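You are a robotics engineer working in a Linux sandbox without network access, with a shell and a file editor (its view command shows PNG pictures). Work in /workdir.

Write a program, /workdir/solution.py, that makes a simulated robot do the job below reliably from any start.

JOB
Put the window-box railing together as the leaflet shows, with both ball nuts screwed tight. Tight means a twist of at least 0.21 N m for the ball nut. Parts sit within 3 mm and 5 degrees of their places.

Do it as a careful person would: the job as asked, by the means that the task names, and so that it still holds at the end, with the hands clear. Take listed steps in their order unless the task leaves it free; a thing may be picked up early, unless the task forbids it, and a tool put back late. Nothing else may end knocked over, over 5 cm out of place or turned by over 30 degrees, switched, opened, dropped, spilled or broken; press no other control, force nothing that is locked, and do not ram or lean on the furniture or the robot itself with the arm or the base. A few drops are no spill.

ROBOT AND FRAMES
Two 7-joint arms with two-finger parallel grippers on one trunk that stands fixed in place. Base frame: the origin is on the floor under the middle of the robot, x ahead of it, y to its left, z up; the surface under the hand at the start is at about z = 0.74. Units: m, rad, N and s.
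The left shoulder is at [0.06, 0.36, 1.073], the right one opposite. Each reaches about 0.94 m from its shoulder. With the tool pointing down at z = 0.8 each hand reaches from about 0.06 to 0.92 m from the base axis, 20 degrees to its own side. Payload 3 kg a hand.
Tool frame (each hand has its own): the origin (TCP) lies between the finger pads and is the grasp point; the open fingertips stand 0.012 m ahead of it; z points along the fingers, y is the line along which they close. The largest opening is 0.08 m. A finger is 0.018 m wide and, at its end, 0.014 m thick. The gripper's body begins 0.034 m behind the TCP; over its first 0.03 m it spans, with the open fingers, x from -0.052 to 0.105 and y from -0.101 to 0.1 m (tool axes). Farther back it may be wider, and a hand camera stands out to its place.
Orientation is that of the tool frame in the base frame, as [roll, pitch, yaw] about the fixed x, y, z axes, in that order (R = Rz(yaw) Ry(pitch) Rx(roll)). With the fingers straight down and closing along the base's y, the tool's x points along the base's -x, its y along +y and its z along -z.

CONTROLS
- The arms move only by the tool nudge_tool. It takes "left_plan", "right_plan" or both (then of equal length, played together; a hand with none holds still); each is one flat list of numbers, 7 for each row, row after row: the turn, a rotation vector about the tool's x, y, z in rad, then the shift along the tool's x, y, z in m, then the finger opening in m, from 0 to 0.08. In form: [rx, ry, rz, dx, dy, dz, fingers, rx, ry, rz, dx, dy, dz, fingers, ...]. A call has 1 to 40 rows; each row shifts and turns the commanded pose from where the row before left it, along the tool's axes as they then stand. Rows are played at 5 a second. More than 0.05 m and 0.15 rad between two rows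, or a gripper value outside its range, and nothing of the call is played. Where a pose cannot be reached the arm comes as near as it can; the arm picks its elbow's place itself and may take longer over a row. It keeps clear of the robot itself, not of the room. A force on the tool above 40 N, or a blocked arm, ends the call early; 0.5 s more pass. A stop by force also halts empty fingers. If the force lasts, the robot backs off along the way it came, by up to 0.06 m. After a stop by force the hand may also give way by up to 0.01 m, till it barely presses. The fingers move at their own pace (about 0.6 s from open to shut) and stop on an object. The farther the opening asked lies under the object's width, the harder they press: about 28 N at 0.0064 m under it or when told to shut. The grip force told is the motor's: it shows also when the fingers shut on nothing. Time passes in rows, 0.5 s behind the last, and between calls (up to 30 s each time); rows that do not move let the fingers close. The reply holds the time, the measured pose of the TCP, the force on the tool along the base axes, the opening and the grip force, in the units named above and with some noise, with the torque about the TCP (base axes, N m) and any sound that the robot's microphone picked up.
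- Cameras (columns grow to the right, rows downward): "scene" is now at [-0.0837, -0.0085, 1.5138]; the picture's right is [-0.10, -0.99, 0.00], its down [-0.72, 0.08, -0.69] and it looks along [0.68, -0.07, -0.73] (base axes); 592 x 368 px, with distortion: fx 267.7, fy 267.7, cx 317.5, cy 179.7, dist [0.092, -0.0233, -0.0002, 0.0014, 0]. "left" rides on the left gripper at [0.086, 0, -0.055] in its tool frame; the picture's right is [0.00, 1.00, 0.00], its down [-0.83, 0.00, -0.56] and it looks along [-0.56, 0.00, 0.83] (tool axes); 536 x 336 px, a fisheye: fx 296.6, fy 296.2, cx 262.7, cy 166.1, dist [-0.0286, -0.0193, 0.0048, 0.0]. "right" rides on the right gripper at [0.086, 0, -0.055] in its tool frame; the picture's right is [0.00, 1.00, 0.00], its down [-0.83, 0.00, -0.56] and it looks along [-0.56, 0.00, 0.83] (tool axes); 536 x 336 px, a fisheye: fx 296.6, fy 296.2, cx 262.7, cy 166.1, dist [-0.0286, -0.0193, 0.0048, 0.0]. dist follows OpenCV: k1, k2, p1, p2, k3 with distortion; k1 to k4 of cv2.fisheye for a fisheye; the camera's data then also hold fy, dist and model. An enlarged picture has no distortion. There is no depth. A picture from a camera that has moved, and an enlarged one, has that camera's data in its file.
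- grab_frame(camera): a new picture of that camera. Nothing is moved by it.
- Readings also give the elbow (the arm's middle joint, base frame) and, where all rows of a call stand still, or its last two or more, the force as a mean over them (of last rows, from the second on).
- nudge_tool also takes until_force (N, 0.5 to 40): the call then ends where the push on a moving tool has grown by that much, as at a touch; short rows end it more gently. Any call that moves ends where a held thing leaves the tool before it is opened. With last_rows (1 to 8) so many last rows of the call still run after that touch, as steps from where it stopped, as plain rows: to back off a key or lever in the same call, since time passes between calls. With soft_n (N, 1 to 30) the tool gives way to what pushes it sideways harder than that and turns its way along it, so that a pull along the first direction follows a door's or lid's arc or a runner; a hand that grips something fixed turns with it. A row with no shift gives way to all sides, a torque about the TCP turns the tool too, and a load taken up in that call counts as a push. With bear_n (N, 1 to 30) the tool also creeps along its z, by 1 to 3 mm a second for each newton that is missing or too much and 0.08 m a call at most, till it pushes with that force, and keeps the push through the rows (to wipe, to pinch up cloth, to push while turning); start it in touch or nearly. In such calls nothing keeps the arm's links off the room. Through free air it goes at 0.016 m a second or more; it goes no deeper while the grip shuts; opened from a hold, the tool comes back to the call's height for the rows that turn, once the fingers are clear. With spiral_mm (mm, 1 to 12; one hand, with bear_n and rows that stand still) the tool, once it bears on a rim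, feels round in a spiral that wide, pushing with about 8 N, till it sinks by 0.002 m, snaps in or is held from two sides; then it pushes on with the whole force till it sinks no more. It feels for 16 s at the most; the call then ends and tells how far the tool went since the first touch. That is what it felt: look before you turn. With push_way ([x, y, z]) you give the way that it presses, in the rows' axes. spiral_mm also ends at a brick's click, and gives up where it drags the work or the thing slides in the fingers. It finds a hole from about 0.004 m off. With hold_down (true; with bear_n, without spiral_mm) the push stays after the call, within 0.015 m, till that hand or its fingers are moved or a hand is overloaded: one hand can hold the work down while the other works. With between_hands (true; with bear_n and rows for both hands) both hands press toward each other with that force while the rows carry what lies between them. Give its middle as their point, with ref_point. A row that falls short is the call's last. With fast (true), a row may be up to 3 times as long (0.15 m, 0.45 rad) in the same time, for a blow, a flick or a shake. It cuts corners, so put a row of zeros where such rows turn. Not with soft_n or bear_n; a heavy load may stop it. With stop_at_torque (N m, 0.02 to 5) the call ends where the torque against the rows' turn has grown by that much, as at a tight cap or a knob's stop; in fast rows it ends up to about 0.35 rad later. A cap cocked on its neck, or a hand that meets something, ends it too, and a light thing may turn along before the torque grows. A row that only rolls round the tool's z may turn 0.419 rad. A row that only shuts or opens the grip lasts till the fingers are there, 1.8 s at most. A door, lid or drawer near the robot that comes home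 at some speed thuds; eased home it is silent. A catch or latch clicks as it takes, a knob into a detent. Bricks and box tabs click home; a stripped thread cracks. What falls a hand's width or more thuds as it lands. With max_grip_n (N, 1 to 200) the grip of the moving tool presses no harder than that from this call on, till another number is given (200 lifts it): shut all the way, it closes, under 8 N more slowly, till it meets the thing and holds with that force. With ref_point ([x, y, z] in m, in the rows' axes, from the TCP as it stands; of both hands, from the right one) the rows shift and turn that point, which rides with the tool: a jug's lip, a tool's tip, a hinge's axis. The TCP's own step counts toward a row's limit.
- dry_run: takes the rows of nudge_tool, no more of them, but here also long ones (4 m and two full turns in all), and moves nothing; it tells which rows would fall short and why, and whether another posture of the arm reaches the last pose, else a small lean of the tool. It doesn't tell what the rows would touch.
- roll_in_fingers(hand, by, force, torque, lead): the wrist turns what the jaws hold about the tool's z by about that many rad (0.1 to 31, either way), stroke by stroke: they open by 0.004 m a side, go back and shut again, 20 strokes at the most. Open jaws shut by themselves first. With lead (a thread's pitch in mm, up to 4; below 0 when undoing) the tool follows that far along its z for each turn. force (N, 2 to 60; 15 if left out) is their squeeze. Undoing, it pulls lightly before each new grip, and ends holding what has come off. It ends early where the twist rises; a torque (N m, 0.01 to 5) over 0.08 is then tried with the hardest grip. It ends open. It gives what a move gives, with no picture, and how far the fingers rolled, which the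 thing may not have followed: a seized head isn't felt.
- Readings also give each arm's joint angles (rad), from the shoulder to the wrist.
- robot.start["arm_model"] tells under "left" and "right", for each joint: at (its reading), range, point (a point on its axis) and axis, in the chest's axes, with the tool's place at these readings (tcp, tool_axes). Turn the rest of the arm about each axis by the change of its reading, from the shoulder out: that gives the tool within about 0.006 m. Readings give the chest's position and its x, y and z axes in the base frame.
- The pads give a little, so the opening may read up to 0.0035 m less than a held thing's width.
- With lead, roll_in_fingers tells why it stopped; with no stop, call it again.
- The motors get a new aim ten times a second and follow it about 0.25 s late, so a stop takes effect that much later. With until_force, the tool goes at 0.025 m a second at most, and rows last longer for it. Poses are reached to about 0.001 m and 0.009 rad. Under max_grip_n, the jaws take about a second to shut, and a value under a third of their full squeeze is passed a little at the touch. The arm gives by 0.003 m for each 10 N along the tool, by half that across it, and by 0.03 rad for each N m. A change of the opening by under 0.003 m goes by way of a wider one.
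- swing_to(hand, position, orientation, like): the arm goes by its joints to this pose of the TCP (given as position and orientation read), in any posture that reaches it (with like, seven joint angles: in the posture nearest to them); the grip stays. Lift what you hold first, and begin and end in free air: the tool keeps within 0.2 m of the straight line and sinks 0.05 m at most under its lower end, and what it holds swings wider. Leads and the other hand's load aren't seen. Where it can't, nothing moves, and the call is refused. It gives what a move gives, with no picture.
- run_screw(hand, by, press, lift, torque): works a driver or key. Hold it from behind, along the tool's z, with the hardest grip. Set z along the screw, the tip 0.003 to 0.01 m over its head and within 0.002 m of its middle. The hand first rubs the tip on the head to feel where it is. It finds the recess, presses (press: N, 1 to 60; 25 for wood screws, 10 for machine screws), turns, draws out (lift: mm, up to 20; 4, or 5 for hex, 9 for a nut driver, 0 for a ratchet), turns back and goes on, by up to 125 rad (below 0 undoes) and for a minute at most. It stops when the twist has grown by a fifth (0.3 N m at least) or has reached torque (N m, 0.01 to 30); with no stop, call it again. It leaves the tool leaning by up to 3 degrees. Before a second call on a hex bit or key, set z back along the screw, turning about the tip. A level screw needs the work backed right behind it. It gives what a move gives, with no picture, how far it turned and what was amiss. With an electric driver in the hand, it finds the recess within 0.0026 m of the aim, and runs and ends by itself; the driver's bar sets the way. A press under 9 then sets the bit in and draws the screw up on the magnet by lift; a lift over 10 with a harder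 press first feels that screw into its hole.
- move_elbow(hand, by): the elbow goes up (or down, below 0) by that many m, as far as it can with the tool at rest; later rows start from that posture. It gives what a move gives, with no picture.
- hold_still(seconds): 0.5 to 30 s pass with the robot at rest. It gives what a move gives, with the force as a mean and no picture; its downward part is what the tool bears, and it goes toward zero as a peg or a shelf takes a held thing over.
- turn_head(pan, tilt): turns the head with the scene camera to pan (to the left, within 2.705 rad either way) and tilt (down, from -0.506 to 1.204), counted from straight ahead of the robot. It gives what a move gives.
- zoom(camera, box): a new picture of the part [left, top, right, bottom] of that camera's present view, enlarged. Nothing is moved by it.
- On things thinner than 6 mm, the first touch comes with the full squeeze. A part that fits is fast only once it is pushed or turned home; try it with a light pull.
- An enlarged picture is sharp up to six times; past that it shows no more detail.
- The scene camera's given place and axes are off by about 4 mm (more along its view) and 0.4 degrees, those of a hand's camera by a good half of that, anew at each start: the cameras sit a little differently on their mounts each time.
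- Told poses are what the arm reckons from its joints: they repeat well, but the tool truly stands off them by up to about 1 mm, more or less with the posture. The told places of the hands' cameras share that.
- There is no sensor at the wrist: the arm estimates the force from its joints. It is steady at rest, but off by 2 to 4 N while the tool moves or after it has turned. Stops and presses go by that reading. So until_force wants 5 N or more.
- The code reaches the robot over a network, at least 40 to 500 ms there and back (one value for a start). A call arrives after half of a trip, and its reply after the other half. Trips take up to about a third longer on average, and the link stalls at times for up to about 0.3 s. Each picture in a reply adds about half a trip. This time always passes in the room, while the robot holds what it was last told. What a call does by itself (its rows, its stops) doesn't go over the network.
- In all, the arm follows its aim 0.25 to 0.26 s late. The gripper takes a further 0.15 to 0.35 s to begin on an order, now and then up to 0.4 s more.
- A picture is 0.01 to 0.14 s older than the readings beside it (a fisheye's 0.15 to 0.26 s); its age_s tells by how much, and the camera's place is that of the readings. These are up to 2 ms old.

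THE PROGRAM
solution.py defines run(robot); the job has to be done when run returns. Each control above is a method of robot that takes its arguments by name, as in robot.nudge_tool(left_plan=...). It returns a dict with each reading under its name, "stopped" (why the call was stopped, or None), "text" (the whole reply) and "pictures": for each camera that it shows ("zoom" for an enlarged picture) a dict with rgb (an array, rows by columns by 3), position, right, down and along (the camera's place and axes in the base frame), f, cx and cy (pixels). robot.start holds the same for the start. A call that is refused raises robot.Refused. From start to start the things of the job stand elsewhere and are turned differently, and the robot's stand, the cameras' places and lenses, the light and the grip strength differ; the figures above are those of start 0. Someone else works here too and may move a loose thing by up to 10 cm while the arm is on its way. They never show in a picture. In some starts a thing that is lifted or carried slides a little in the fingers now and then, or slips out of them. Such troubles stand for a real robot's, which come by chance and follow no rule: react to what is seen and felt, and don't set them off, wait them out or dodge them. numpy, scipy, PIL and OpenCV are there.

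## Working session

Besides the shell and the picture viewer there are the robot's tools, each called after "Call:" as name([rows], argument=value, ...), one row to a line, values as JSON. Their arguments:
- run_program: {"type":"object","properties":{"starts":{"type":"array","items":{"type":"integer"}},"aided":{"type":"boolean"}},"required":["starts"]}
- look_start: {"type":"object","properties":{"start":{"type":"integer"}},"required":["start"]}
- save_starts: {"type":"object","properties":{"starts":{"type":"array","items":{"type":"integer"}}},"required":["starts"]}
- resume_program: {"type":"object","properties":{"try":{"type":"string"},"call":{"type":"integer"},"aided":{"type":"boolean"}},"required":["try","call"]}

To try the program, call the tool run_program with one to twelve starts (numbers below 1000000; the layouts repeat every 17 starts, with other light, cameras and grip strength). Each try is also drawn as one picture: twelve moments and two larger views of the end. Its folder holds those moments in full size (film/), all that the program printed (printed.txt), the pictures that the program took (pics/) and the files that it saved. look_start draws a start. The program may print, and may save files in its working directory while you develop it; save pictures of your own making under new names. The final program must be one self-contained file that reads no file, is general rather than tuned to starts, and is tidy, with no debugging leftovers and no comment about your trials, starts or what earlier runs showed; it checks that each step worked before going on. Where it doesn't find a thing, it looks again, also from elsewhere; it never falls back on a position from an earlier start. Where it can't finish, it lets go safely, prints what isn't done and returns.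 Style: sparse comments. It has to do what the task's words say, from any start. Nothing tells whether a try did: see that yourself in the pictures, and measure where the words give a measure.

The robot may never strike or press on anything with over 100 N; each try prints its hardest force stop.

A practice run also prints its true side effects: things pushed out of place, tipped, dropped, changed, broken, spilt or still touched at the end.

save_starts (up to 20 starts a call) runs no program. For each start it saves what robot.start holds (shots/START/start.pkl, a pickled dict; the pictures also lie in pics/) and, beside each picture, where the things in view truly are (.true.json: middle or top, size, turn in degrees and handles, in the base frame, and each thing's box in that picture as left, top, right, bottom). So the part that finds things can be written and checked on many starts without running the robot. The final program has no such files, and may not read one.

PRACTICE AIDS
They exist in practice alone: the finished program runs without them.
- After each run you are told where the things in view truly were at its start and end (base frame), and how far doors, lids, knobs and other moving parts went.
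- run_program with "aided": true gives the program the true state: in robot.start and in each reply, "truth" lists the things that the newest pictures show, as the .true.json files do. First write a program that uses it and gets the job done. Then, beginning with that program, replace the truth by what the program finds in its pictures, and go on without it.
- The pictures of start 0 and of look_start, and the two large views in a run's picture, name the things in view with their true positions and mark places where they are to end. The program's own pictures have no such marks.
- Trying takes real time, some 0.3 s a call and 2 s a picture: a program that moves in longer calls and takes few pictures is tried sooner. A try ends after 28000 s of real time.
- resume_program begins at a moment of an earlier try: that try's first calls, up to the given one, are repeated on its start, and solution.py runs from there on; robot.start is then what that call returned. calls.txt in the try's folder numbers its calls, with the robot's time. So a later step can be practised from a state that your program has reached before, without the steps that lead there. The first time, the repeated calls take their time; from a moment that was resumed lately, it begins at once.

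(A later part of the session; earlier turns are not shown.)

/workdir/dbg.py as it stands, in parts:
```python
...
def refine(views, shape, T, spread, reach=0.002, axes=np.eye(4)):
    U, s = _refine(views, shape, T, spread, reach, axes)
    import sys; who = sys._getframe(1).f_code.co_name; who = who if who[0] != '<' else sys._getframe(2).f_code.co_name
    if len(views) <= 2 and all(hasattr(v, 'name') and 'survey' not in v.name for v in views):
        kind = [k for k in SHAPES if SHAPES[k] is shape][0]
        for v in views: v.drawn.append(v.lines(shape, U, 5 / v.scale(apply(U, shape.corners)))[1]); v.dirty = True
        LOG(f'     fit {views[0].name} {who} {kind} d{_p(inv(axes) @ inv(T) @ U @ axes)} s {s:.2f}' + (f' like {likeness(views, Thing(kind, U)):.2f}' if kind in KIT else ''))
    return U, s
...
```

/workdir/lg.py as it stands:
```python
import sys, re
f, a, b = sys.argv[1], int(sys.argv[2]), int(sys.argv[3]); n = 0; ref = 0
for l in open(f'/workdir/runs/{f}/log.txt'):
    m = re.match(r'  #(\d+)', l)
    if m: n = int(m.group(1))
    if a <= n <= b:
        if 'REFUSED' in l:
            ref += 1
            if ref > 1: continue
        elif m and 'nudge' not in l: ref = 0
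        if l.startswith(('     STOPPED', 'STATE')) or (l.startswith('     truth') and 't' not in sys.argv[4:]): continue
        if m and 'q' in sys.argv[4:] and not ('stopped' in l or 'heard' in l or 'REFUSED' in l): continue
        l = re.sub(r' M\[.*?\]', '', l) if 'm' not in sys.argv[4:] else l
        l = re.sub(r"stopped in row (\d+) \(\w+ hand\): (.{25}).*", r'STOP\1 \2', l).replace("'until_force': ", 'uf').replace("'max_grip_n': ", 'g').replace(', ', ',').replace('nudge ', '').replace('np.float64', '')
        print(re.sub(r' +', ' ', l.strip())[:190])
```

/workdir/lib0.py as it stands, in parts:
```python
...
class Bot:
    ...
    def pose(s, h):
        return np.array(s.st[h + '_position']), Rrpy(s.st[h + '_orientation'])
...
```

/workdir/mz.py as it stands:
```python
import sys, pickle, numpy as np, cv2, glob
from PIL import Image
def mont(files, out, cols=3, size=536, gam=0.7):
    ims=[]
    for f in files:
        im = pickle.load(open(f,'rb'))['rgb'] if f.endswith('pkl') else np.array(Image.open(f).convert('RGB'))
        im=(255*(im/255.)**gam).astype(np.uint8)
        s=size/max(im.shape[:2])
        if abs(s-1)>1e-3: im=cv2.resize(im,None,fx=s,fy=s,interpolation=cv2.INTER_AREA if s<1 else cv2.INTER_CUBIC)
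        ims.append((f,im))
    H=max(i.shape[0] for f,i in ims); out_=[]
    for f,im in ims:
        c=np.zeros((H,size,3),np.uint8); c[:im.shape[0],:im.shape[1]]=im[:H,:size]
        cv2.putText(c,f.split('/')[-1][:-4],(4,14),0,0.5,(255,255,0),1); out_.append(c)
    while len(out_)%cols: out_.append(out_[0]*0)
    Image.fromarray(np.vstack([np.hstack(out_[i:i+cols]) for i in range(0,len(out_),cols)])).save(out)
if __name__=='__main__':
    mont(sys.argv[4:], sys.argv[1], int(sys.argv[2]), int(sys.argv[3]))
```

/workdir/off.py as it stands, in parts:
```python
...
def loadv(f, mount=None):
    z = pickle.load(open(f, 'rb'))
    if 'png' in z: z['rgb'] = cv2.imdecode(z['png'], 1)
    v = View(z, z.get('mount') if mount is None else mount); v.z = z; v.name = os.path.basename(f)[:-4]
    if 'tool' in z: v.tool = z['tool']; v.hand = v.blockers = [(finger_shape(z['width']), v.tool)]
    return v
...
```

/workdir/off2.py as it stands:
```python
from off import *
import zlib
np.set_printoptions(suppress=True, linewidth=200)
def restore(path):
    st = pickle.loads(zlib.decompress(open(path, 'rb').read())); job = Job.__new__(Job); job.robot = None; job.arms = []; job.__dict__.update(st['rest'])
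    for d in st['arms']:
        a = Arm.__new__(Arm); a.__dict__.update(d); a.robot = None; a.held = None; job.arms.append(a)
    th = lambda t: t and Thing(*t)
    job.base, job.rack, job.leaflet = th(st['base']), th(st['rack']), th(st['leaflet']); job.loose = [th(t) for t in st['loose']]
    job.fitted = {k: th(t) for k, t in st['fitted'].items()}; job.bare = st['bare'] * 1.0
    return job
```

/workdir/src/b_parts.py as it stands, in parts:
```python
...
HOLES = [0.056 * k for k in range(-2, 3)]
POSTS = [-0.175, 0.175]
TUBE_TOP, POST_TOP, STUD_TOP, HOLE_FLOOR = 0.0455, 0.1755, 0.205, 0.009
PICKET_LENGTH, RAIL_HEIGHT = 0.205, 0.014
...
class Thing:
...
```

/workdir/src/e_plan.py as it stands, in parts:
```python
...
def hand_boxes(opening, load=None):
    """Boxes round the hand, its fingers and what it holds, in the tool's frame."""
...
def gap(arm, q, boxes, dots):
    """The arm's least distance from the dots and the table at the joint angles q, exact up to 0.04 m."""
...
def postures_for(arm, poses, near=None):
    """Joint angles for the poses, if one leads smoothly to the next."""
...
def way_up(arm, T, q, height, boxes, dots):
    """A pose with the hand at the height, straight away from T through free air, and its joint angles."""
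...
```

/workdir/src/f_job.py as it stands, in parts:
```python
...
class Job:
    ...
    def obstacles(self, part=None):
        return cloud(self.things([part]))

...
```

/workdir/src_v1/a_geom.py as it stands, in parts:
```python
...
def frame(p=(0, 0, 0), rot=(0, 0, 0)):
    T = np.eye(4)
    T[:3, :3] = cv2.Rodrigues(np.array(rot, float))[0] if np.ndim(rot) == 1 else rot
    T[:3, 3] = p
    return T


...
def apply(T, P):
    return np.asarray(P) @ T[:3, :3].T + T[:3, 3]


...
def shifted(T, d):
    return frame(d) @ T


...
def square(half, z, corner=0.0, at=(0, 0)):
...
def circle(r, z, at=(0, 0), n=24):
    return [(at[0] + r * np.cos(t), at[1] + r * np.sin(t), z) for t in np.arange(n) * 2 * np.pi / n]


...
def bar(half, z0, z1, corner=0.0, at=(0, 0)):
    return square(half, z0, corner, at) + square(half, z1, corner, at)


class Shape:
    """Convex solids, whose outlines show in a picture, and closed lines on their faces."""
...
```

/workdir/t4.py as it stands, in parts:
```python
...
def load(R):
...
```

View /workdir/runs/022_start4/film.png

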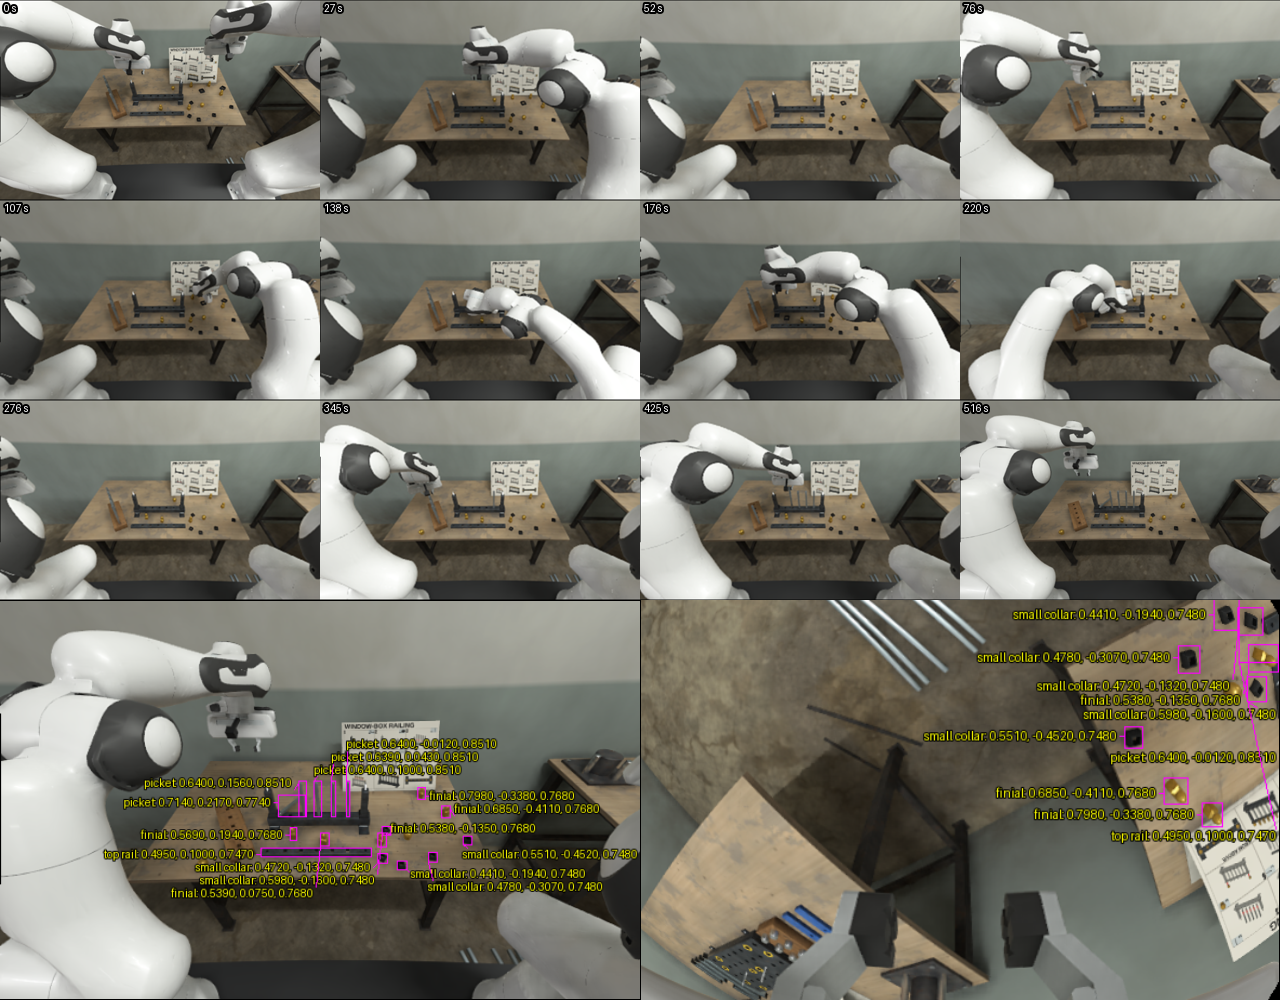

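```bash
cd /workdir && python3 lg.py 022_start5 432 470 t | cut -c1-330 | head -50; python3 lg.py 022_start5 585 612 | cut -c1-170 | head -30; python3 lg.py 022_start9 360 520 q | grep -v "^fit.*inspect" | cut -c1-200 | head -70
```

```text
#432 723.2 l 2 {g200} p[0.5459,0.0008,0.7571] w0.03 F[1.8,-0.1,-2.0] q[0.0,2.0,-0.0,0.5,-0.9]
#433 724.0 l 1 p[0.5456,0.0006,0.772] w0.03 F[1.1,-2.0,-4.7] q[0.0,2.0,-0.0,0.5,-0.9]
insert
#434 726.0 l 6 p[0.5457,0.002,0.9999] w0.03 F[2.3,0.0,-3.6] q[0.1,1.9,-0.0,1.0,-0.9]
#435 727.3 swing l p[0.6361,0.0009,1.0] w0.03 F[2.6,-0.7,-3.5] q[0.0,1.6,-0.0,1.1,-1.0]
#436 728.1 l 1 p[0.6366,0.0013,0.9958] w0.03 F[1.4,0.0,-3.8] q[0.0,1.6,-0.0,1.1,-1.0]
truth [('top rail',[0.636,0.0,0.986],-90.0,0)]
fit v065_sight measure rail d[-0.1,1.3,-0.9,7.3,0.1,-1.0] s 0.70 like 0.00
fit v065_sight measure rail d[0.0,0.0,1.6,-14.6,0.1,0.2] s 0.80 like 0.00
fit v065_sight sight base d[-0.2,0.2,-0.0,0.0,0.0,-0.3] s 0.94
#439 730.6 l 2 p[0.6902,0.0034,0.9767] w0.03 F[0.8,0.6,-4.0] q[-0.0,1.4,0.0,1.1,-1.1]
#440 731.4 l 1 p[0.6922,0.0041,0.9769] w0.03 F[0.0,-0.8,-6.0] q[-0.0,1.4,-0.0,1.1,-1.1]
#441 732.2 l 1 p[0.6904,0.0041,0.9758] w0.03 F[0.8,-0.3,-5.5] q[-0.0,1.4,0.0,1.1,-1.1]
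#442 733.0 l 1 p[0.6909,0.0038,0.9772] w0.03 F[2.6,0.9,-4.5] q[-0.0,1.4,-0.0,1.1,-1.1]
#443 734.6 l 10 {uf10} p[0.6919,0.0035,0.9679] w0.03 F[-1.3,-1.0,-2.7] q[-0.0,1.4,-0.0,1.1,-1.0] ["STOP5 the force on the tool cha
#444 736.5 l 19 {uf14} p[0.6916,0.0033,0.9678] w0.03 F[0.8,-0.6,-3.9] q[-0.0,1.4,-0.0,1.1,-1.1] ["STOP7 the force on the tool cha
#445 737.7 l 3 p[0.6909,0.0039,0.9975] w0.03 F[-1.4,-2.4,-1.9] q[-0.0,1.3,-0.0,1.2,-1.1]
#446 738.7 l 2 p[0.6364,0.0048,0.9972] w0.03 F[0.4,-0.3,-3.8] q[0.0,1.6,-0.0,1.1,-1.0]
truth [('top rail',[0.636,0.004,0.987],-90.0,1)]
fit v066_sight measure rail d[0.0,-0.0,0.1,-20.3,0.2,-0.0] s 0.82 like 0.00
fit v066_sight measure rail d[0.0,0.1,1.6,-33.9,0.1,0.0] s 0.80 like 0.00
fit v066_sight sight base d[-0.1,0.5,-0.0,0.0,0.0,-0.1] s 0.95
#449 741.2 l 2 p[0.6911,0.0046,0.9767] w0.03 F[-1.0,-1.6,-4.7] q[0.0,1.4,0.0,1.1,-1.1]
#450 742.9 l 10 {uf10} p[0.6918,0.004,0.963] w0.03 F[0.9,-0.9,-2.3] q[0.0,1.4,0.0,1.1,-1.1] ["STOP6 the force on the tool cha
#451 744.7 l 17 {uf14} p[0.6918,0.004,0.963] w0.03 F[1.5,-1.8,-2.9] q[0.0,1.4,-0.0,1.1,-1.1] ["STOP6 the force on the tool cha
#452 746.1 l 4 p[0.6912,0.0043,0.997] w0.03 F[0.4,-1.2,-2.7] q[0.0,1.4,-0.0,1.1,-1.1]
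#453 747.1 l 2 p[0.6361,0.0048,0.998] w0.0296 F[-0.1,-1.0,-3.3] q[0.0,1.6,-0.0,1.1,-1.0]
truth [('top rail',[0.636,0.004,0.986],-90.0,1)]
fit v067_sight measure rail d[-0.0,-0.2,-1.4,0.6,0.3,-0.0] s 0.82 like 0.00
fit v067_sight measure rail d[0.0,0.2,1.4,-32.5,0.4,0.3] s 0.80 like 0.00
fit v067_sight sight base d[-0.0,0.2,-0.0,0.0,0.0,-0.9] s 0.93
#456 749.6 l 2 p[0.6915,0.0033,0.9774] w0.03 F[-0.5,1.5,-3.9] q[0.0,1.4,-0.0,1.1,-1.1]
#457 750.4 l 1 p[0.691,0.0043,0.9778] w0.03 F[0.0,1.2,-2.6] q[0.0,1.4,-0.0,1.1,-1.1]
#458 752.1 l 10 {uf10} p[0.6912,0.0037,0.9645] w0.03 F[1.0,-1.1,-0.7] q[0.0,1.4,-0.0,1.1,-1.1] ["STOP6 the force on the tool cha
#459 754.0 l 17 {uf14} p[0.6907,0.004,0.9642] w0.03 F[-0.1,0.5,-2.8] q[0.0,1.4,-0.0,1.1,-1.0] ["STOP6 the force on the tool cha
#460 755.4 l 4 p[0.6909,0.0041,0.9988] w0.03 F[-1.1,-1.3,-5.3] q[0.0,1.4,-0.0,1.2,-1.0]
#461 756.4 l 2 p[0.6353,0.003,0.9985] w0.03 F[-0.5,-2.5,-5.2] q[0.1,1.6,-0.0,1.1,-1.0]
truth [('top rail',[0.635,0.002,0.987],-90.0,0)]
fit v068_sight measure rail d[0.0,-0.0,-0.1,4.2,0.2,0.2] s 0.84 like 0.00
fit v068_sight measure rail d[0.0,0.1,1.3,-19.5,0.2,0.3] s 0.82 like 0.00
fit v068_sight sight base d[-0.0,0.2,-0.0,0.0,0.0,-0.3] s 0.90
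#464 758.9 l 2 p[0.6914,0.0041,0.9778] w0.03 F[-1.4,-0.2,-5.1] q[0.1,1.4,-0.0,1.1,-1.0]
#465 760.6 l 10 {uf10} p[0.6916,0.0038,0.9645] w0.03 F[-1.3,-0.4,-2.3] q[0.1,1.4,-0.0,1.1,-1.0] ["STOP6 the force on the tool cha
#466 762.5 l 17 {uf14} p[0.6916,0.0034,0.9645] w0.03 F[0.0,0.1,-3.9] q[0.1,1.4,-0.0,1.1,-1.0] ["STOP7 the force on the tool cha
#467 763.9 l 4 p[0.6917,0.004,0.9981] w0.03 F[-0.5,1.3,-1.8] q[0.1,1.4,-0.0,1.2,-1.0]
TROUBLE a rail does not go on
recover
put_back
set_down
#468 764.8 l 1 p[0.6911,0.0041,1.0005] w0.03 F[1.1,-1.1,-2.7] q[0.1,1.4,-0.0,1.2,-1.0]
#585 919.9 r 5 p[0.5469,-0.0074,1.0006] w0.08 F[0.2,-1.0,-0.8] q[0.0,2.0,-0.0,1.0,-0.9]
#586 922.5 swing r p[0.5795,-0.1003,1.1415] w0.08 F[-1.7,0.3,1.3] q[-0.0,1.5,0.1,1.6,0.4]
#589 925.9 swing r p[0.5798,0.1004,1.1415] w0.08 F[-1.7,0.2,1.7] q[0.1,0.7,0.2,1.9,0.7]
base [ 0.6905 -0.0001 0.8425] yaw 0 tilt 0
look_round
missing {}
advance rail 0.0
take rail [ 0.5473 -0.0037 0.7448] yaw 0 tilt 0 left cost 0.58 open 0.050 hand yaw 90 z [ 0. -0.01 -1. ] > yaw 90 z [ 0. -0. -1.] at [ 0.69 -0. 0.954]
#592 931.1 swing r p[0.2999,-0.6198,1.1501] w0.08 F[-1.4,0.8,0.8] q[0.0,2.5,0.0,1.3,-0.2]
#593 934.3 swing l p[0.5458,-0.0026,0.9998] w0.08 F[0.8,1.6,-0.1] q[0.0,1.9,-0.0,1.0,-0.9]
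fit v085_aim settle rail d[0.1,0.3,-0.0,0.0,-0.0,-2.9] s 0.60 like 0.32
#596 937.7 l 7 p[0.5505,-0.0068,0.8054] w0.05 F[1.5,0.1,1.5] q[0.0,2.0,-0.0,0.6,-0.9]
#597 940.3 l 3 {uf8} p[0.5486,-0.0074,0.7554] w0.05 F[1.1,1.3,-1.9] q[0.0,1.9,-0.0,0.5,-0.9]
#598 941.7 l 2 {g200} p[0.5485,-0.0075,0.7553] w0.03 F[0.7,0.3,-1.6] q[0.0,1.9,-0.0,0.5,-0.9]
#599 942.6 l 2 p[0.5489,-0.0069,0.7706] w0.03 F[-1.1,2.8,-5.8] q[0.0,2.0,-0.0,0.5,-0.9]
insert
#600 944.5 l 6 p[0.5497,-0.006,0.9989] w0.03 F[-1.2,1.2,-5.2] q[0.1,1.9,-0.0,1.0,-0.9]
#601 945.8 swing l p[0.636,-0.0007,1.0003] w0.03 F[-0.4,1.0,-3.9] q[0.0,1.6,-0.0,1.1,-1.0]
#602 946.6 l 1 p[0.6346,0.0001,0.9966] w0.03 F[0.5,1.9,-3.3] q[0.0,1.6,-0.0,1.1,-1.0]
fit v086_sight measure rail d[-0.1,1.4,1.3,-1.9,0.1,4.3] s 0.78 like 0.00
fit v086_sight measure rail d[-0.1,0.0,1.3,-15.6,0.1,4.3] s 0.78 like 0.00
fit v086_sight sight base d[0.5,1.4,-0.0,0.0,0.0,-0.0] s 0.91
#605 949.3 l 3 p[0.6908,0.0026,0.9734] w0.03 F[0.7,-1.1,-5.4] q[0.0,1.4,-0.0,1.1,-1.0]
#606 950.9 l 9 {uf10} p[0.6912,0.0014,0.9609] w0.03 F[-1.6,1.1,-2.9] q[0.0,1.4,-0.0,1.1,-1.0] ["STOP5 the force on the tool cha
#607 954.9 l 17 {uf14} p[0.6905,0.001,0.9312] w0.03 F[-3.0,-4.2,1.6] q[0.0,1.4,-0.0,1.0,-1.1]
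#608 956.5 l 2 {g200} p[0.6906,0.001,0.9313] w0.0408 F[0.2,1.4,0.2] q[0.0,1.4,-0.0,1.0,-1.1]
#609 957.6 l 2 p[0.6909,0.0042,0.984] w0.0408 F[-2.2,-1.5,-0.7] q[0.0,1.4,-0.0,1.1,-1.1]
seated rail 0.0
fit v087_seated seated rail d[1.2,-0.5,-1.9,0.0,0.0,-2.1] s 0.93 like 0.78
-> rail [ 0.6916 -0.0006 0.9206] yaw -0 tilt 0
#360 586.5 r 6 p[0.5808,-0.3995,1.0007] w0.0 F[1.9,-3.3,-0.4] q[-0.0,2.2,-0.5,1.0,-1.2] ['heard: thud','STOP6 the held thing left the t
TROUBLE a picket collar slipped out of the fingers
recover
look_round
inspect picket collar [ 0.6156 -0.4282 0.753 ] yaw -47 tilt 90
-> 0.29 picket collar [ 0.6205 -0.4285 0.753 ] yaw 67 tilt 90 [ 0.92 -0.39 -0. ]
inspect picket collar [ 0.7065 -0.6078 0.753 ] yaw 0 tilt 90
-> 0.0 picket collar [ 0.6975 -0.6122 0.7484] yaw 90 tilt 0 [ 0. -0. 1.]
inspect picket collar [ 0.6149 -0.4274 0.753 ] yaw -55 tilt 90
-> 0.32 picket collar [ 0.6215 -0.4291 0.7484] yaw 69 tilt 0 [0. 0. 1.]
inspect picket collar [ 0.6152 -0.4298 0.753 ] yaw -29 tilt 90
-> 0.41 picket collar [ 0.6155 -0.4281 0.753 ] yaw 159 tilt 90 [0.37 0.93 0. ]
inspect picket collar [ 0.6161 -0.4297 0.753 ] yaw -21 tilt 90
-> 0.43 picket collar [ 0.6188 -0.4283 0.753 ] yaw 69 tilt 90 [ 0.93 -0.36 -0. ]
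inspect picket collar [ 0.6181 -0.4261 0.7484] yaw -15 tilt 180
-> 0.39 picket collar [ 0.6162 -0.4278 0.753 ] yaw 155 tilt 90 [0.43 0.9 0. ]
inspect picket collar [ 0.6146 -0.4302 0.753 ] yaw -28 tilt 90
-> 0.58 picket collar [ 0.6151 -0.4312 0.753 ] yaw -28 tilt 90 [-0.47 -0.88 -0. ]
missing {}
picket collar [ 0.6151 -0.4312 0.753 ] yaw -28 tilt 90
advance picket collar 0.0
take picket collar [ 0.4571 -0.253 0.7484] yaw 20 tilt 0 right cost 1.06 open 0.046 hand yaw -70 z [ 0.14 -0.38 -0.91] > yaw 0 z [ 0.41 0. -0.91] at [0.641 0.001 0.954]
fit v072_aim settle picket collar d[0.4,0.0,-0.0,-0.0,-0.0,11.5] s 0.89 like 0.80
insert
fit v073_sight measure picket collar d[0.3,0.3,-1.1,8.9,-0.5,-0.4] s 0.98 like 0.01
fit v073_sight measure picket collar d[0.3,0.3,0.4,8.9,-0.6,-0.4] s 0.98 like 0.01
fit v073_sight sight picket d[-0.5,-0.5,0.0,0.2,-4.2,-1.6] s 0.91 like 0.00
lower
seated picket collar 0.0
fit v074_seated seated picket collar d[-1.1,-1.0,-1.1,0.0,0.0,-7.5] s 0.93 like 0.00
-> picket collar [ 0.6394 -0.0003 0.7928] yaw -0 tilt 0
advance picket collar 0.056
take picket collar [0.5703 0.0955 0.7484] yaw 90 tilt 0 right cost 1.42 open 0.046 hand yaw 0 z [ 0.52 0. -0.85] > yaw 0 z [ 0.52 0. -0.85] at [0.64 0.057 0.954]
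fit v075_aim settle picket collar d[-0.0,-0.0,-0.0,-0.0,-0.0,-6.7] s 0.94 like 0.77
insert
fit v076_sight measure picket collar d[0.3,-1.1,-1.1,11.7,-0.7,-0.1] s 0.96 like 0.17
fit v076_sight measure picket collar d[0.3,0.4,0.4,11.5,-0.8,-0.0] s 0.96 like 0.17
fit v076_sight sight picket d[-0.6,-0.1,-0.0,2.5,-11.3,-0.6] s 0.93 like 0.00
lower
seated picket collar 0.056
fit v077_seated seated picket collar d[-1.3,-1.3,-1.3,0.0,-0.0,-3.3] s 0.95 like 0.00
-> picket collar [0.6391 0.0554 0.7926] yaw -0 tilt 0
advance picket collar 0.112
carry picket collar [ 0.6151 -0.4312 0.753 ] yaw -28 tilt 90 right cost 0.59 open 0.046 hand yaw -118 z [ 0.07 0.13 -0.99] > yaw 0 z [ 0.73 0. -0.68] at [0.44 0.235 0.747] picket collar [0.4
take picket collar [ 0.6151 -0.4312 0.753 ] yaw -28 tilt 90 right cost 0.59 open 0.046 hand yaw -118 z [ 0.07 0.13 -0.99] > yaw 0 z [ 0.73 0. -0.68] at [0.44 0.235 0.747]
fit v078_aim settle picket collar d[-0.1,0.2,-0.0,0.0,-0.0,1.2] s 0.44 like 0.72
TROUBLE a picket collar is not where it was
recover
look_round
inspect picket collar [ 0.6152 -0.4297 0.753 ] yaw -30 tilt 90
-> 0.49 picket collar [ 0.6151 -0.4304 0.753 ] yaw -30 tilt 90 [-0.5 -0.87 -0. ]
inspect picket collar [ 0.6181 -0.4306 0.753 ] yaw -18 tilt 90
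-> 0.36 picket collar [ 0.6201 -0.4277 0.7484] yaw 69 tilt 180 [-0. -0. -1.]
inspect picket collar [ 0.6167 -0.4297 0.753 ] yaw -19 tilt 90
-> 0.36 picket collar [ 0.6169 -0.4267 0.753 ] yaw 152 tilt 90 [0.47 0.88 0. ]
inspect picket collar [ 0.6154 -0.4286 0.753 ] yaw -44 tilt 90
-> 0.26 picket collar [ 0.619 -0.4275 0.753 ] yaw 71 tilt 90 [ 0.94 -0.33 -0. ]
inspect picket collar [ 0.6204 -0.4265 0.7484] yaw -4 tilt 0
-> 0.33 picket collar [ 0.6154 -0.4283 0.753 ] yaw 152 tilt 90 [ 0.48 0.88 -0. ]
inspect picket collar [ 0.6145 -0.4303 0.753 ] yaw -28 tilt 90
-> 0.6 picket collar [ 0.6152 -0.4313 0.753 ] yaw -28 tilt 90 [-0.47 -0.88 -0. ]
missing {}
picket collar [ 0.6152 -0.4313 0.753 ] yaw -28 tilt 90
advance picket collar 0.112
carry picket collar [ 0.6152 -0.4313 0.753 ] yaw -28 tilt 90 right cost 0.67 open 0.046 hand yaw -118 z [ 0.14 0.26 -0.96] > yaw 0 z [ 0.62 0. -0.78] at [0.44 0.235 0.747] picket collar [0.4
take picket collar [ 0.6152 -0.4313 0.753 ] yaw -28 tilt 90 right cost 0.67 open 0.046 hand yaw -118 z [ 0.14 0.26 -0.96] > yaw 0 z [ 0.62 0. -0.78] at [0.44 0.235 0.747]
fit v091_aim settle picket collar d[0.1,0.1,0.0,0.0,-0.0,14.5] s 0.38 like 0.66
TROUBLE a picket collar is not where it was
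recover
look_round
```

```bash
cd /workdir && python3 mz.py /tmp/a.png 3 560 runs/022_start5/v065*.jpg runs/022_start5/v067*.jpg runs/022_start5/v087*.jpg runs/022_start9/v078*.jpg runs/022_start9/v091*.jpg runs/022_start4/v044*.jpg;  python3 lg.py 022_start9 467 620 q | grep -v "^fit.*inspect" | grep -v "^inspect\|^take" | cut -c1-170 | head -50; grep -h "measure rail" runs/02[02]_start*/log.txt | cut -c1-90
```

```text
-> 0.48 picket collar [ 0.6152 -0.4303 0.753 ] yaw -28 tilt 90 [-0.47 -0.88 -0. ]
-> 0.31 picket collar [ 0.6183 -0.4264 0.753 ] yaw 72 tilt 90 [ 0.95 -0.3 -0. ]
-> 0.35 picket collar [ 0.6171 -0.4267 0.753 ] yaw 152 tilt 90 [0.47 0.88 0. ]
-> 0.38 picket collar [ 0.6189 -0.4266 0.753 ] yaw 74 tilt 90 [ 0.96 -0.27 0. ]
-> 0.41 picket collar [ 0.6161 -0.4284 0.753 ] yaw 155 tilt 90 [0.43 0.9 0. ]
-> 0.67 picket collar [ 0.6151 -0.4313 0.753 ] yaw -28 tilt 90 [-0.47 -0.88 -0. ]
missing {}
picket collar [ 0.6151 -0.4313 0.753 ] yaw -28 tilt 90
advance picket collar 0.112
carry picket collar [ 0.6151 -0.4313 0.753 ] yaw -28 tilt 90 right cost 0.77 open 0.046 hand yaw -118 z [-0. 0. -1.] > yaw 0 z [ 0.83 0. -0.56] at [0.44 0.235 0.755] pick
fit v104_aim settle picket collar d[-0.5,-0.5,-0.0,0.0,-0.0,-3.9] s 0.49 like 0.92
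set_down
look_round
-> 1.0 picket collar [0.4716 0.2358 0.7484] yaw 1 tilt 180 [ 0. 0. -1.]
missing {}
picket collar [0.4716 0.2358 0.7484] yaw 1 tilt 180
advance picket collar 0.112
carry picket collar [0.4716 0.2358 0.7484] yaw 1 tilt 180 right cost 1.69 open 0.046 hand yaw -89 z [-0. 0.52 -0.85] > yaw 0 z [ 0.81 0. -0.58] at [0.437 0.13 0.76 ] pick
fit v107_aim settle picket collar d[-0.1,0.2,-0.0,-0.0,0.0,1.0] s 0.94 like 0.94
set_down
look_round
-> 0.85 picket collar [0.4424 0.1309 0.753 ] yaw 90 tilt 90 [1. 0. 0.]
missing {}
picket collar [0.4424 0.1309 0.753 ] yaw 90 tilt 90
advance picket collar 0.112
carry picket collar [0.4424 0.1309 0.753 ] yaw 90 tilt 90 left cost 0.54 open 0.046 hand yaw 0 z [-0.15 -0. -0.99] > yaw 90 z [-0. 0.73 -0.68] at [0.445 0.23 0.747] picke
fit v110_aim settle picket collar d[-0.4,0.0,-0.0,0.0,0.0,-1.3] s 0.87 like 0.87
set_down
#546 867.4 l 9 {uf7} p[0.4452,0.2312,0.7569] w0.0255 F[0.8,-1.2,0.2] q[-0.0,2.3,-0.8,1.0,-0.3] ["STOP9 the force on the tool cha
look_round
-> 0.95 picket collar [0.445 0.2311 0.7484] yaw 90 tilt 0 [-0. 0. 1.]
missing {}
picket collar [0.445 0.2311 0.7484] yaw 90 tilt 0
advance picket collar 0.112
fit v113_aim settle picket collar d[-0.1,0.3,-0.0,0.0,-0.0,3.4] s 0.95 like 0.91
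insert
fit v114_sight measure picket collar d[-0.3,-0.6,-0.5,11.8,0.3,-0.9] s 0.92 like 0.00
fit v114_sight measure picket collar d[-0.3,-0.6,0.9,11.5,0.3,-0.9] s 0.91 like 0.00
fit v114_sight sight picket d[-0.6,0.2,0.0,3.3,-5.8,1.9] s 0.88 like 0.00
lower
seated picket collar 0.112
fit v115_seated seated picket collar d[-1.1,0.5,-0.1,0.0,-0.0,-4.0] s 0.94 like 0.00
-> picket collar [0.6391 0.1132 0.7938] yaw -0 tilt 0
advance rail 0.0
carry finial [ 0.4352 -0.0019 0.7677] yaw -5 tilt 0 left cost 0.03 open 0.042 hand yaw 85 z [ 0. -0. -1.] > yaw 90 z [ 0. 0. -1.] at [0.445 0.13 0.74 ] finial [0.4452 0.1
fit v116_aim settle finial d[0.3,0.5,0.0,-0.0,0.0,5.4] s 0.83 like 0.94
set_down
#586 931.4 l 9 {uf7} p[0.4459,0.1293,0.7659] w0.0216 F[1.9,-2.4,0.2] q[0.0,2.5,-0.0,0.2,-1.0] ["STOP9 the force on the tool cha
advance rail 0.0
fit v117_aim settle rail d[0.2,0.6,-0.0,0.0,-0.0,-1.8] s 0.72 like 0.34
     fit v065_sight measure rail d[0.1, 0.4, -2.1, -11.4, -0.0, 6.2] s 0.72 like 0.00
     fit v065_sight measure rail d[-0.1, 0.4, 0.1, -25.4, -0.1, 4.0] s 0.71 like 0.00
     fit v065_sight measure rail d[0.5, 1.5, -1.4, 1.5, -0.4, 0.7] s 0.62 like 0.00
     fit v065_sight measure rail d[0.4, 0.6, -0.1, -13.5, 0.1, 1.8] s 0.75 like 0.00
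     fit v065_sight measure rail d[-0.1, 1.3, -0.9, 7.3, 0.1, -1.0] s 0.70 like 0.00
     fit v065_sight measure rail d[0.0, 0.0, 1.6, -14.6, 0.1, 0.2] s 0.80 like 0.00
     fit v066_sight measure rail d[0.0, -0.0, 0.1, -20.3, 0.2, -0.0] s 0.82 like 0.00
     fit v066_sight measure rail d[0.0, 0.1, 1.6, -33.9, 0.1, 0.0] s 0.80 like 0.00
     fit v067_sight measure rail d[-0.0, -0.2, -1.4, 0.6, 0.3, -0.0] s 0.82 like 0.00
     fit v067_sight measure rail d[0.0, 0.2, 1.4, -32.5, 0.4, 0.3] s 0.80 like 0.00
     fit v068_sight measure rail d[0.0, -0.0, -0.1, 4.2, 0.2, 0.2] s 0.84 like 0.00
     fit v068_sight measure rail d[0.0, 0.1, 1.3, -19.5, 0.2, 0.3] s 0.82 like 0.00
     fit v072_sight measure rail d[0.4, 1.6, -0.4, 9.7, -0.3, -2.5] s 0.59 like 0.00
     fit v072_sight measure rail d[0.3, -1.4, 3.1, 33.1, -0.2, -0.3] s 0.70 like 0.00
     fit v073_sight measure rail d[0.0, -0.3, 0.1, -4.6, -0.2, -0.2] s 0.74 like 0.00
     fit v073_sight measure rail d[0.0, 0.9, 1.6, -36.8, -0.1, -0.2] s 0.68 like 0.00
     fit v074_sight measure rail d[0.0, 0.1, -0.0, -5.1, -0.2, -0.1] s 0.78 like 0.00
     fit v074_sight measure rail d[0.0, 1.1, 0.0, -17.6, -0.0, -0.2] s 0.69 like 0.00
     fit v075_sight measure rail d[-0.0, -0.1, -0.1, -6.9, -0.1, -0.3] s 0.72 like 0.00
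     fit v075_sight measure rail d[-0.0, 1.1, -0.0, -29.6, -0.1, -0.3] s 0.72 like 0.00
     fit v079_sight measure rail d[0.2, 1.7, 0.2, 1.3, -0.4, -3.1] s 0.67 like 0.00
     fit v079_sight measure rail d[0.1, 1.2, 0.7, -12.5, 0.3, -1.4] s 0.62 like 0.00
     fit v080_sight measure rail d[0.0, 0.3, -0.1, -1.9, 0.2, -0.1] s 0.66 like 0.00
     fit v080_sight measure rail d[0.2, 0.9, 0.6, -4.3, -0.2, -2.2] s 0.64 like 0.00
     fit v081_sight measure rail d[0.0, 0.2, -0.1, -4.1, -0.0, 0.3] s 0.64 like 0.00
     fit v081_sight measure rail d[0.2, 0.7, 0.7, -15.1, -0.1, -2.3] s 0.61 like 0.00
     fit v082_sight measure rail d[-0.0, 0.7, -0.0, -2.6, -0.2, 0.3] s 0.67 like 0.00
     fit v082_sight measure rail d[-0.0, 1.2, 0.1, -26.6, -0.2, 0.8] s 0.67 like 0.00
     fit v086_sight measure rail d[-0.1, 1.4, 1.3, -1.9, 0.1, 4.3] s 0.78 like 0.00
     fit v086_sight measure rail d[-0.1, 0.0, 1.3, -15.6, 0.1, 4.3] s 0.78 like 0.00
     fit v118_sight measure rail d[-0.4, 0.8, -1.1, 11.3, 0.4, 2.3] s 0.80 like 0.00
     fit v118_sight measure rail d[-0.3, 1.0, 0.3, -3.1, 0.4, 2.2] s 0.80 like 0.00
```

View /tmp/a.png

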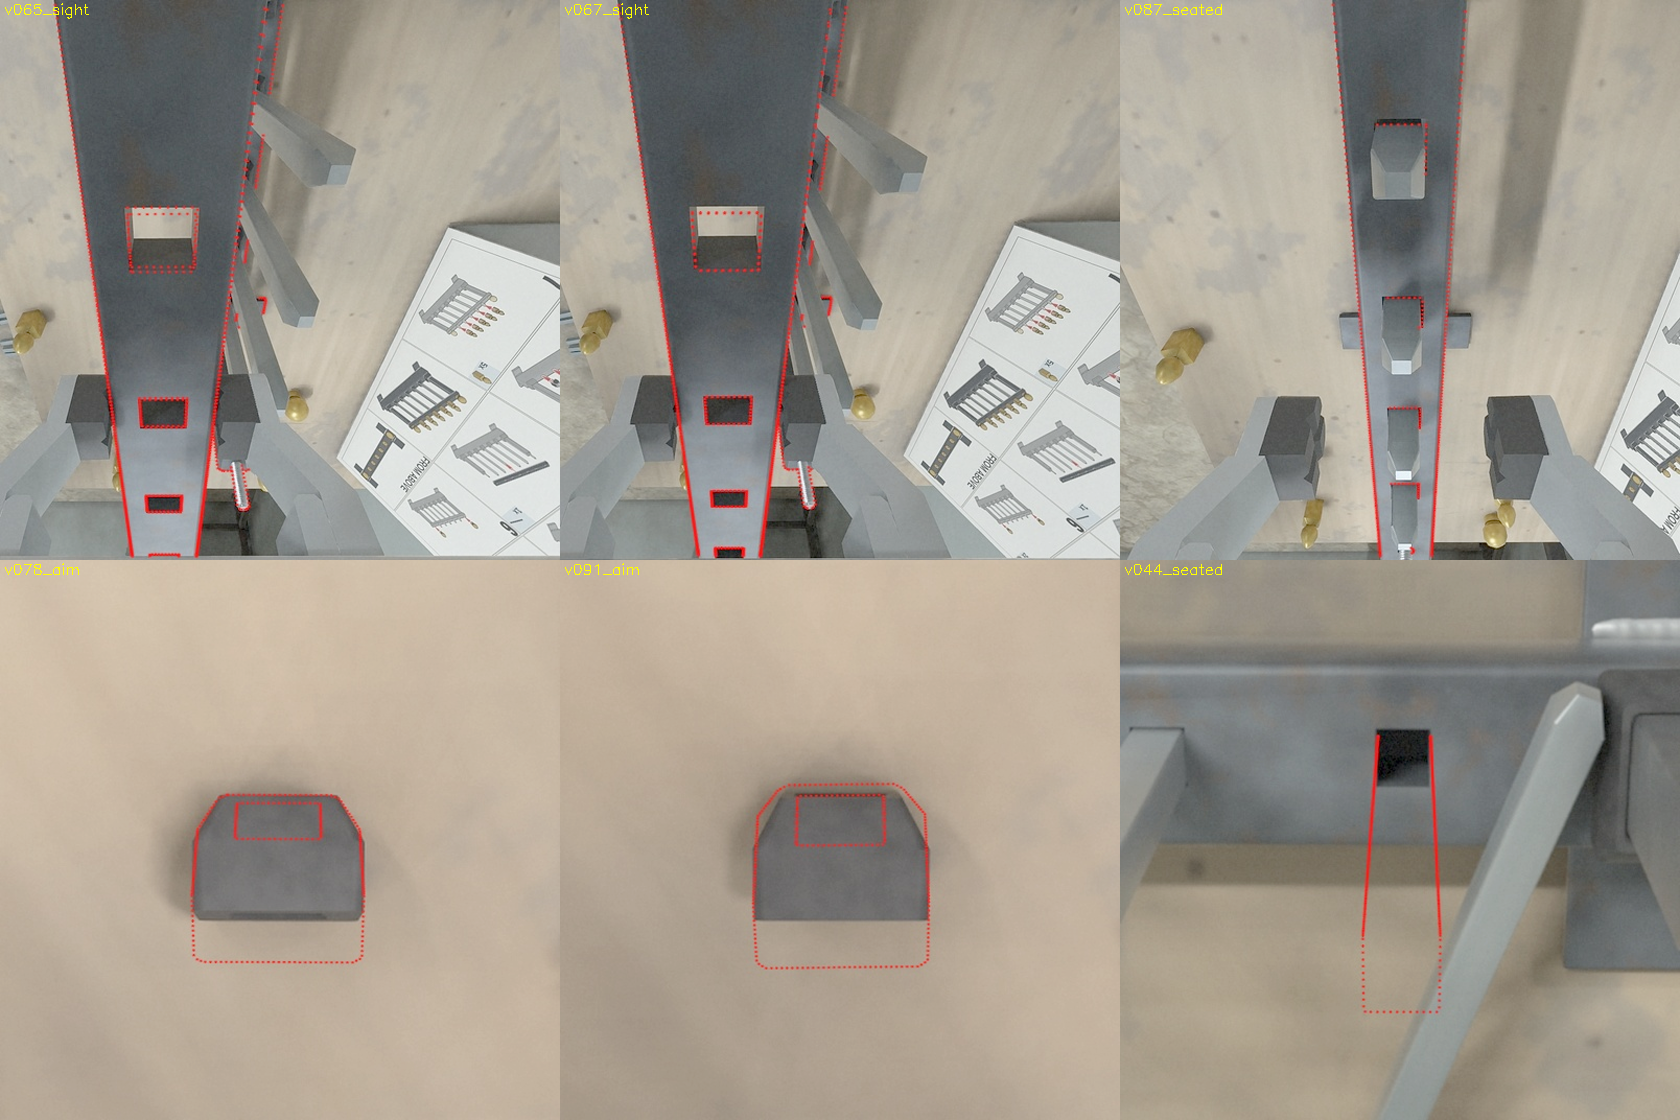

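```bash
cd /workdir && cat off.py; cat > t17.py <<'EOF'
from off2 import *
import re
files = []
for f in sorted(glob.glob('runs/02[02]_start*/log.txt')):
    names = sorted(set(re.findall(r'fit (v\d+_(?:sight|seated|aim)) (?:measure|seated|settle) rail', open(f).read())))
    files += [f[:-7] + n + '.pkl' for n in names[:3] + names[-2:]]
files = sorted(set(files))
data = []
for f in files:
    d = pickle.load(open(f, 'rb')); v = loadv(f); v = v[0] if isinstance(v, tuple) else v
    things = [Thing(*t) for t in d['things']]
    base = things[0].pose
    if 'sight' in f: T = v.tool @ d['grip']
    elif 'seated' in f: T = base @ frame(Z * POST_TOP)
    else: T = [t for t in things if t.kind == 'rail'][0].pose
    v.blockers = v.hand + [(t.shape, t.pose) for t in things if t.kind in ('picket',) and 'seated' in f]
    tr = [t for t in (d['truth']['things'] if isinstance(d['truth'], dict) else d['truth'] or []) if t['name'] == 'top rail']
    data.append((f, v, T, tr and np.array(tr[0]['centre'])))
def mk(w, c, h):
    return Shape([bar((w, 0.195), 0, RAIL_HEIGHT - c, 0.001) + square((w - c, 0.195 - c), RAIL_HEIGHT, 0.0005)], [square(h, RAIL_HEIGHT, at=(0, y)) for y in HOLES] + [circle(0.0046, RAIL_HEIGHT, (0, y)) for y in POSTS])
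for w, c, h in [(0.015, 0.001, 0.0066), (0.015, 0.001, 0.007), (0.015, 0.0005, 0.0066), (0.015, 0.0005, 0.007), (0.015, 0.0015, 0.0066), (0.0147, 0.001, 0.0066), (0.0147, 0.001, 0.007), (0.0147, 0.0005, 0.0068)]:
    sh = mk(w, c, h); out = {}
    for f, v, T, tr in data:
        U = T
        for _ in range(2): U, s = refine([v], sh, U, (0.001, 0.002, 0.002, 0.02, 0.004, 0.004), 0.003)
        e = (apply(U, Z * 0.007) - tr) * 1000 if len(tr) else np.full(3, np.nan)
        out.setdefault(f.split('_')[-1][:-4], []).append([s, *e, 1000 * U[2, 1]])
    print(w, c, h)
    for k, o in out.items(): print('  ', k, len(o), np.nanmean(o, 0).round(2), np.nanstd(o, 0).round(2))
EOF
python3 t17.py
```

```text
import pickle, glob, json, sys, time, os
from PIL import Image
for _f in sorted(glob.glob('/workdir/src/*.py')): exec(compile(open(_f).read(), _f, 'exec'))
class Fake:
    def __init__(s, n): s.start = pickle.load(open(f'/workdir/shots/{n % 17}/start.pkl', 'rb'))
def loadv(f, mount=None):
    z = pickle.load(open(f, 'rb'))
    if 'png' in z: z['rgb'] = cv2.imdecode(z['png'], 1)
    v = View(z, z.get('mount') if mount is None else mount); v.z = z; v.name = os.path.basename(f)[:-4]
    if 'tool' in z: v.tool = z['tool']; v.hand = v.blockers = [(finger_shape(z['width']), v.tool)]
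    return v
def draw(views, items, out, cols=3, size=536, gam=0.7):
    ims = []
    for k, v in enumerate(views):
        im = (255 * (v.rgb / 255.) ** gam).astype(np.uint8)
        for shape, T in (items(k) if callable(items) else items):
            P, uv, n = v.lines(shape, T, 4 * max(1, 536 / size) / v.scale(apply(T, shape.corners)))
            for u in uv: cv2.circle(im, tuple((u * 16).astype(int)), 8, (255, 0, 0), -1, cv2.LINE_AA, 4)
        c = np.zeros((size, size, 3), np.uint8); s = size / max(im.shape[:2]); im = cv2.resize(im, None, fx=s, fy=s, interpolation=cv2.INTER_AREA); c[:im.shape[0], :im.shape[1]] = im[:size, :size]
        cv2.putText(c, getattr(v, 'name', ''), (4, 14), 0, 0.45, (255, 255, 0), 1); ims.append(c)
    while len(ims) % cols: ims.append(ims[0] * 0)
    Image.fromarray(np.vstack([np.hstack(ims[i:i + cols]) for i in range(0, len(ims), cols)])).save(out)
def truth(n):
    T = {}
    for c in ('scene', 'left', 'right'):
        for t in json.load(open(f'/workdir/shots/{n % 17}/pics/000_{c}.true.json'))['things']: T[(t['name'], tuple(t['centre']))] = t
    return list(T.values())
0.015 0.001 0.0066
   aim 5 [ 0.89  0.2  -0.15 -3.58 -1.44] [0.04 0.74 1.51 1.4  7.98]
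   sight 6 [ 0.78  0.63 -0.74 -1.66 -5.36] [ 0.04  0.78  1.68  0.66 10.21]
   seated 4 [ 0.89  0.55  0.47 -2.67 -2.6 ] [0.03 0.71 2.29 0.31 4.84]
0.015 0.001 0.007
   aim 5 [ 0.82  0.18 -0.05 -4.08 -3.28] [ 0.06  0.73  1.45  1.39 10.51]
   sight 6 [ 0.79  0.66 -0.66 -1.51 -2.2 ] [ 0.07  0.73  0.78  0.47 10.73]
   seated 4 [ 0.9   0.55  0.16 -2.69 -2.6 ] [0.02 0.71 2.09 0.32 5.2 ]
0.015 0.0005 0.0066
   aim 5 [ 0.87  0.2  -0.23 -4.31 -1.52] [0.04 0.74 1.79 1.3  7.32]
   sight 6 [ 0.74  0.65 -1.46 -2.09 -6.03] [ 0.04  0.76  2.15  0.64 11.7 ]
   seated 4 [ 0.89  0.55  0.23 -3.19 -1.66] [0.02 0.71 1.82 0.3  5.18]
0.015 0.0005 0.007
   aim 5 [ 0.82  0.19 -0.18 -4.64 -2.2 ] [0.05 0.72 1.66 1.   8.98]
   sight 6 [ 0.76  0.67 -0.82 -1.92 -0.71] [ 0.07  0.72  0.98  0.47 10.96]
   seated 4 [ 0.9   0.55  0.27 -3.19 -1.54] [0.02 0.71 2.4  0.3  5.35]
0.015 0.0015 0.0066
   aim 5 [ 0.91  0.21 -0.21 -2.97 -2.1 ] [0.05 0.74 1.25 1.54 9.07]
   sight 6 [ 0.8   0.62 -0.62 -1.11 -4.32] [ 0.03  0.79  0.92  0.57 11.43]
   seated 4 [ 0.89  0.55 -0.1  -2.18 -3.37] [0.03 0.71 1.29 0.31 4.66]
0.0147 0.001 0.0066
   aim 5 [0.94 0.27 0.22 0.8  0.79] [0.05 0.7  0.46 0.36 7.85]
   sight 6 [ 0.84  0.63 -0.15 -0.47 -6.87] [ 0.02  0.8   0.25  0.55 10.63]
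   seated 4 [ 0.9   0.54 -0.09 -0.41 -2.76] [0.01 0.73 0.66 0.28 5.11]
0.0147 0.001 0.007
   aim 5 [  0.84   0.39  -0.75  -1.94 -11.57] [0.05 0.7  0.65 3.13 3.59]
   sight 6 [ 0.83  0.61 -0.45 -0.66 -6.44] [ 0.04  0.77  0.41  0.55 10.76]
   seated 4 [ 0.92  0.54  0.3  -0.46 -1.75] [0.02 0.72 0.41 0.25 5.16]
0.0147 0.0005 0.0068
   aim 5 [ 0.92  0.29 -0.19 -0.67 -3.53] [ 0.05  0.68  0.89  2.53 10.45]
   sight 6 [ 0.83  0.64 -0.37 -0.88 -5.19] [ 0.05  0.79  0.69  0.57 10.88]
   seated 4 [ 0.92  0.54  0.26 -0.86 -3.38] [0.02 0.73 0.41 0.27 4.76]
```

```bash
cd /workdir && sed -i 's/^for w, c, h in .*/for w, c, h in [(0.0146, 0.001, 0.0066), (0.0146, 0.001, 0.0068), (0.0145, 0.001, 0.0067), (0.0145, 0.0006, 0.0067)]:/' t17.py && python3 t17.py; ls runs/022_start15/*.state | tail -2; cat > t18.py <<'EOF'
from off2 import *
job = restore(sorted(glob.glob('runs/022_start15/s*.state'))[-1]); arm = job.arms[0]
print(arm.joints, arm.limits)
dots = job.obstacles(); boxes = hand_boxes(0.037)
print('gap', gap(arm, arm.joints, boxes, dots))
for h in (1.0, 1.04, 1.08, 1.13, 1.18, 1.23):
    w = way_up(arm, arm.pose, arm.joints, h, boxes, dots); print(h, w and (w[0][:3, 3], w[1].round(2)))
    for way in (Z,):
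        ps = postures_for(arm, [shifted(arm.pose, way * t * (h - arm.pose[2, 3])) for t in (0.5, 1)], arm.joints); print('   ', ps and ps[1].round(2))
EOF
python3 t18.py
```

```text
0.0146 0.001 0.0066
   aim 5 [ 0.92  0.34 -0.18  1.61 -2.9 ] [ 0.03  0.65  0.85  1.5  11.36]
   sight 6 [ 0.85  0.62 -0.17 -0.15 -8.16] [ 0.02  0.79  0.52  0.5  11.34]
   seated 4 [ 0.9   0.54 -0.37  0.31 -1.36] [0.01 0.73 0.67 0.2  4.62]
0.0146 0.001 0.0068
   aim 5 [ 0.87  0.37 -0.47  0.33 -6.89] [0.08 0.66 0.76 2.44 8.08]
   sight 6 [ 0.88  0.6  -0.31 -0.28 -7.88] [ 0.03  0.78  0.39  0.49 10.98]
   seated 4 [ 0.91  0.54  0.17  0.28 -0.5 ] [0.01 0.73 0.75 0.19 5.63]
0.0145 0.001 0.0067
   aim 5 [ 0.92  0.42 -0.65  1.85 -7.45] [ 0.03  0.71  1.12  2.89 11.47]
   sight 6 [  0.85   0.59  -0.19  -0.   -10.2 ] [ 0.05  0.78  0.57  0.46 10.94]
   seated 4 [ 0.9   0.54 -0.06  1.07 -2.45] [0.02 0.74 0.78 0.26 5.66]
0.0145 0.0006 0.0067
   aim 5 [ 0.91  0.4  -0.6   1.86 -6.6 ] [ 0.03  0.68  1.12  2.75 13.28]
   sight 6 [ 0.87  0.62 -0.21 -0.17 -8.52] [ 0.02  0.79  0.45  0.49 11.47]
   seated 4 [ 0.9   0.54  0.18  0.66 -1.57] [0.02 0.74 0.97 0.22 5.87]
runs/022_start15/s0343.state
runs/022_start15/s0368.state
[ 1.805  1.555 -1.398  2.122 -0.569 -0.382 -1.016] [[-2.86234  2.86234]
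 [-1.72788  1.72788]
 [-2.86234  2.86234]
 [ 0.10472  3.03687]
 [-2.86234  2.86234]
 [-0.57596  3.12414]
 [-3.64774  2.07694]]
gap 0.045157629403262484
1.0 (array([ 0.6265, -0.0009,  1.    ]), array([ 1.84,  1.14, -1.4 ,  2.23, -0.25, -0.28, -1.69]))
    [ 1.84  1.14 -1.4   2.23 -0.25 -0.28 -1.69]
1.04 (array([ 0.6265, -0.0009,  1.04  ]), array([ 1.87,  1.02, -1.4 ,  2.25, -0.05, -0.24, -1.98]))
    [ 1.87  1.02 -1.4   2.25 -0.05 -0.24 -1.98]
1.08 (array([ 0.6265, -0.0009,  1.08  ]), array([ 1.91,  0.93, -1.4 ,  2.23,  0.24, -0.18, -2.33]))
    [ 1.91  0.93 -1.4   2.23  0.24 -0.18 -2.33]
1.13 None
    None
1.18 None
    None
1.23 None
    None
```

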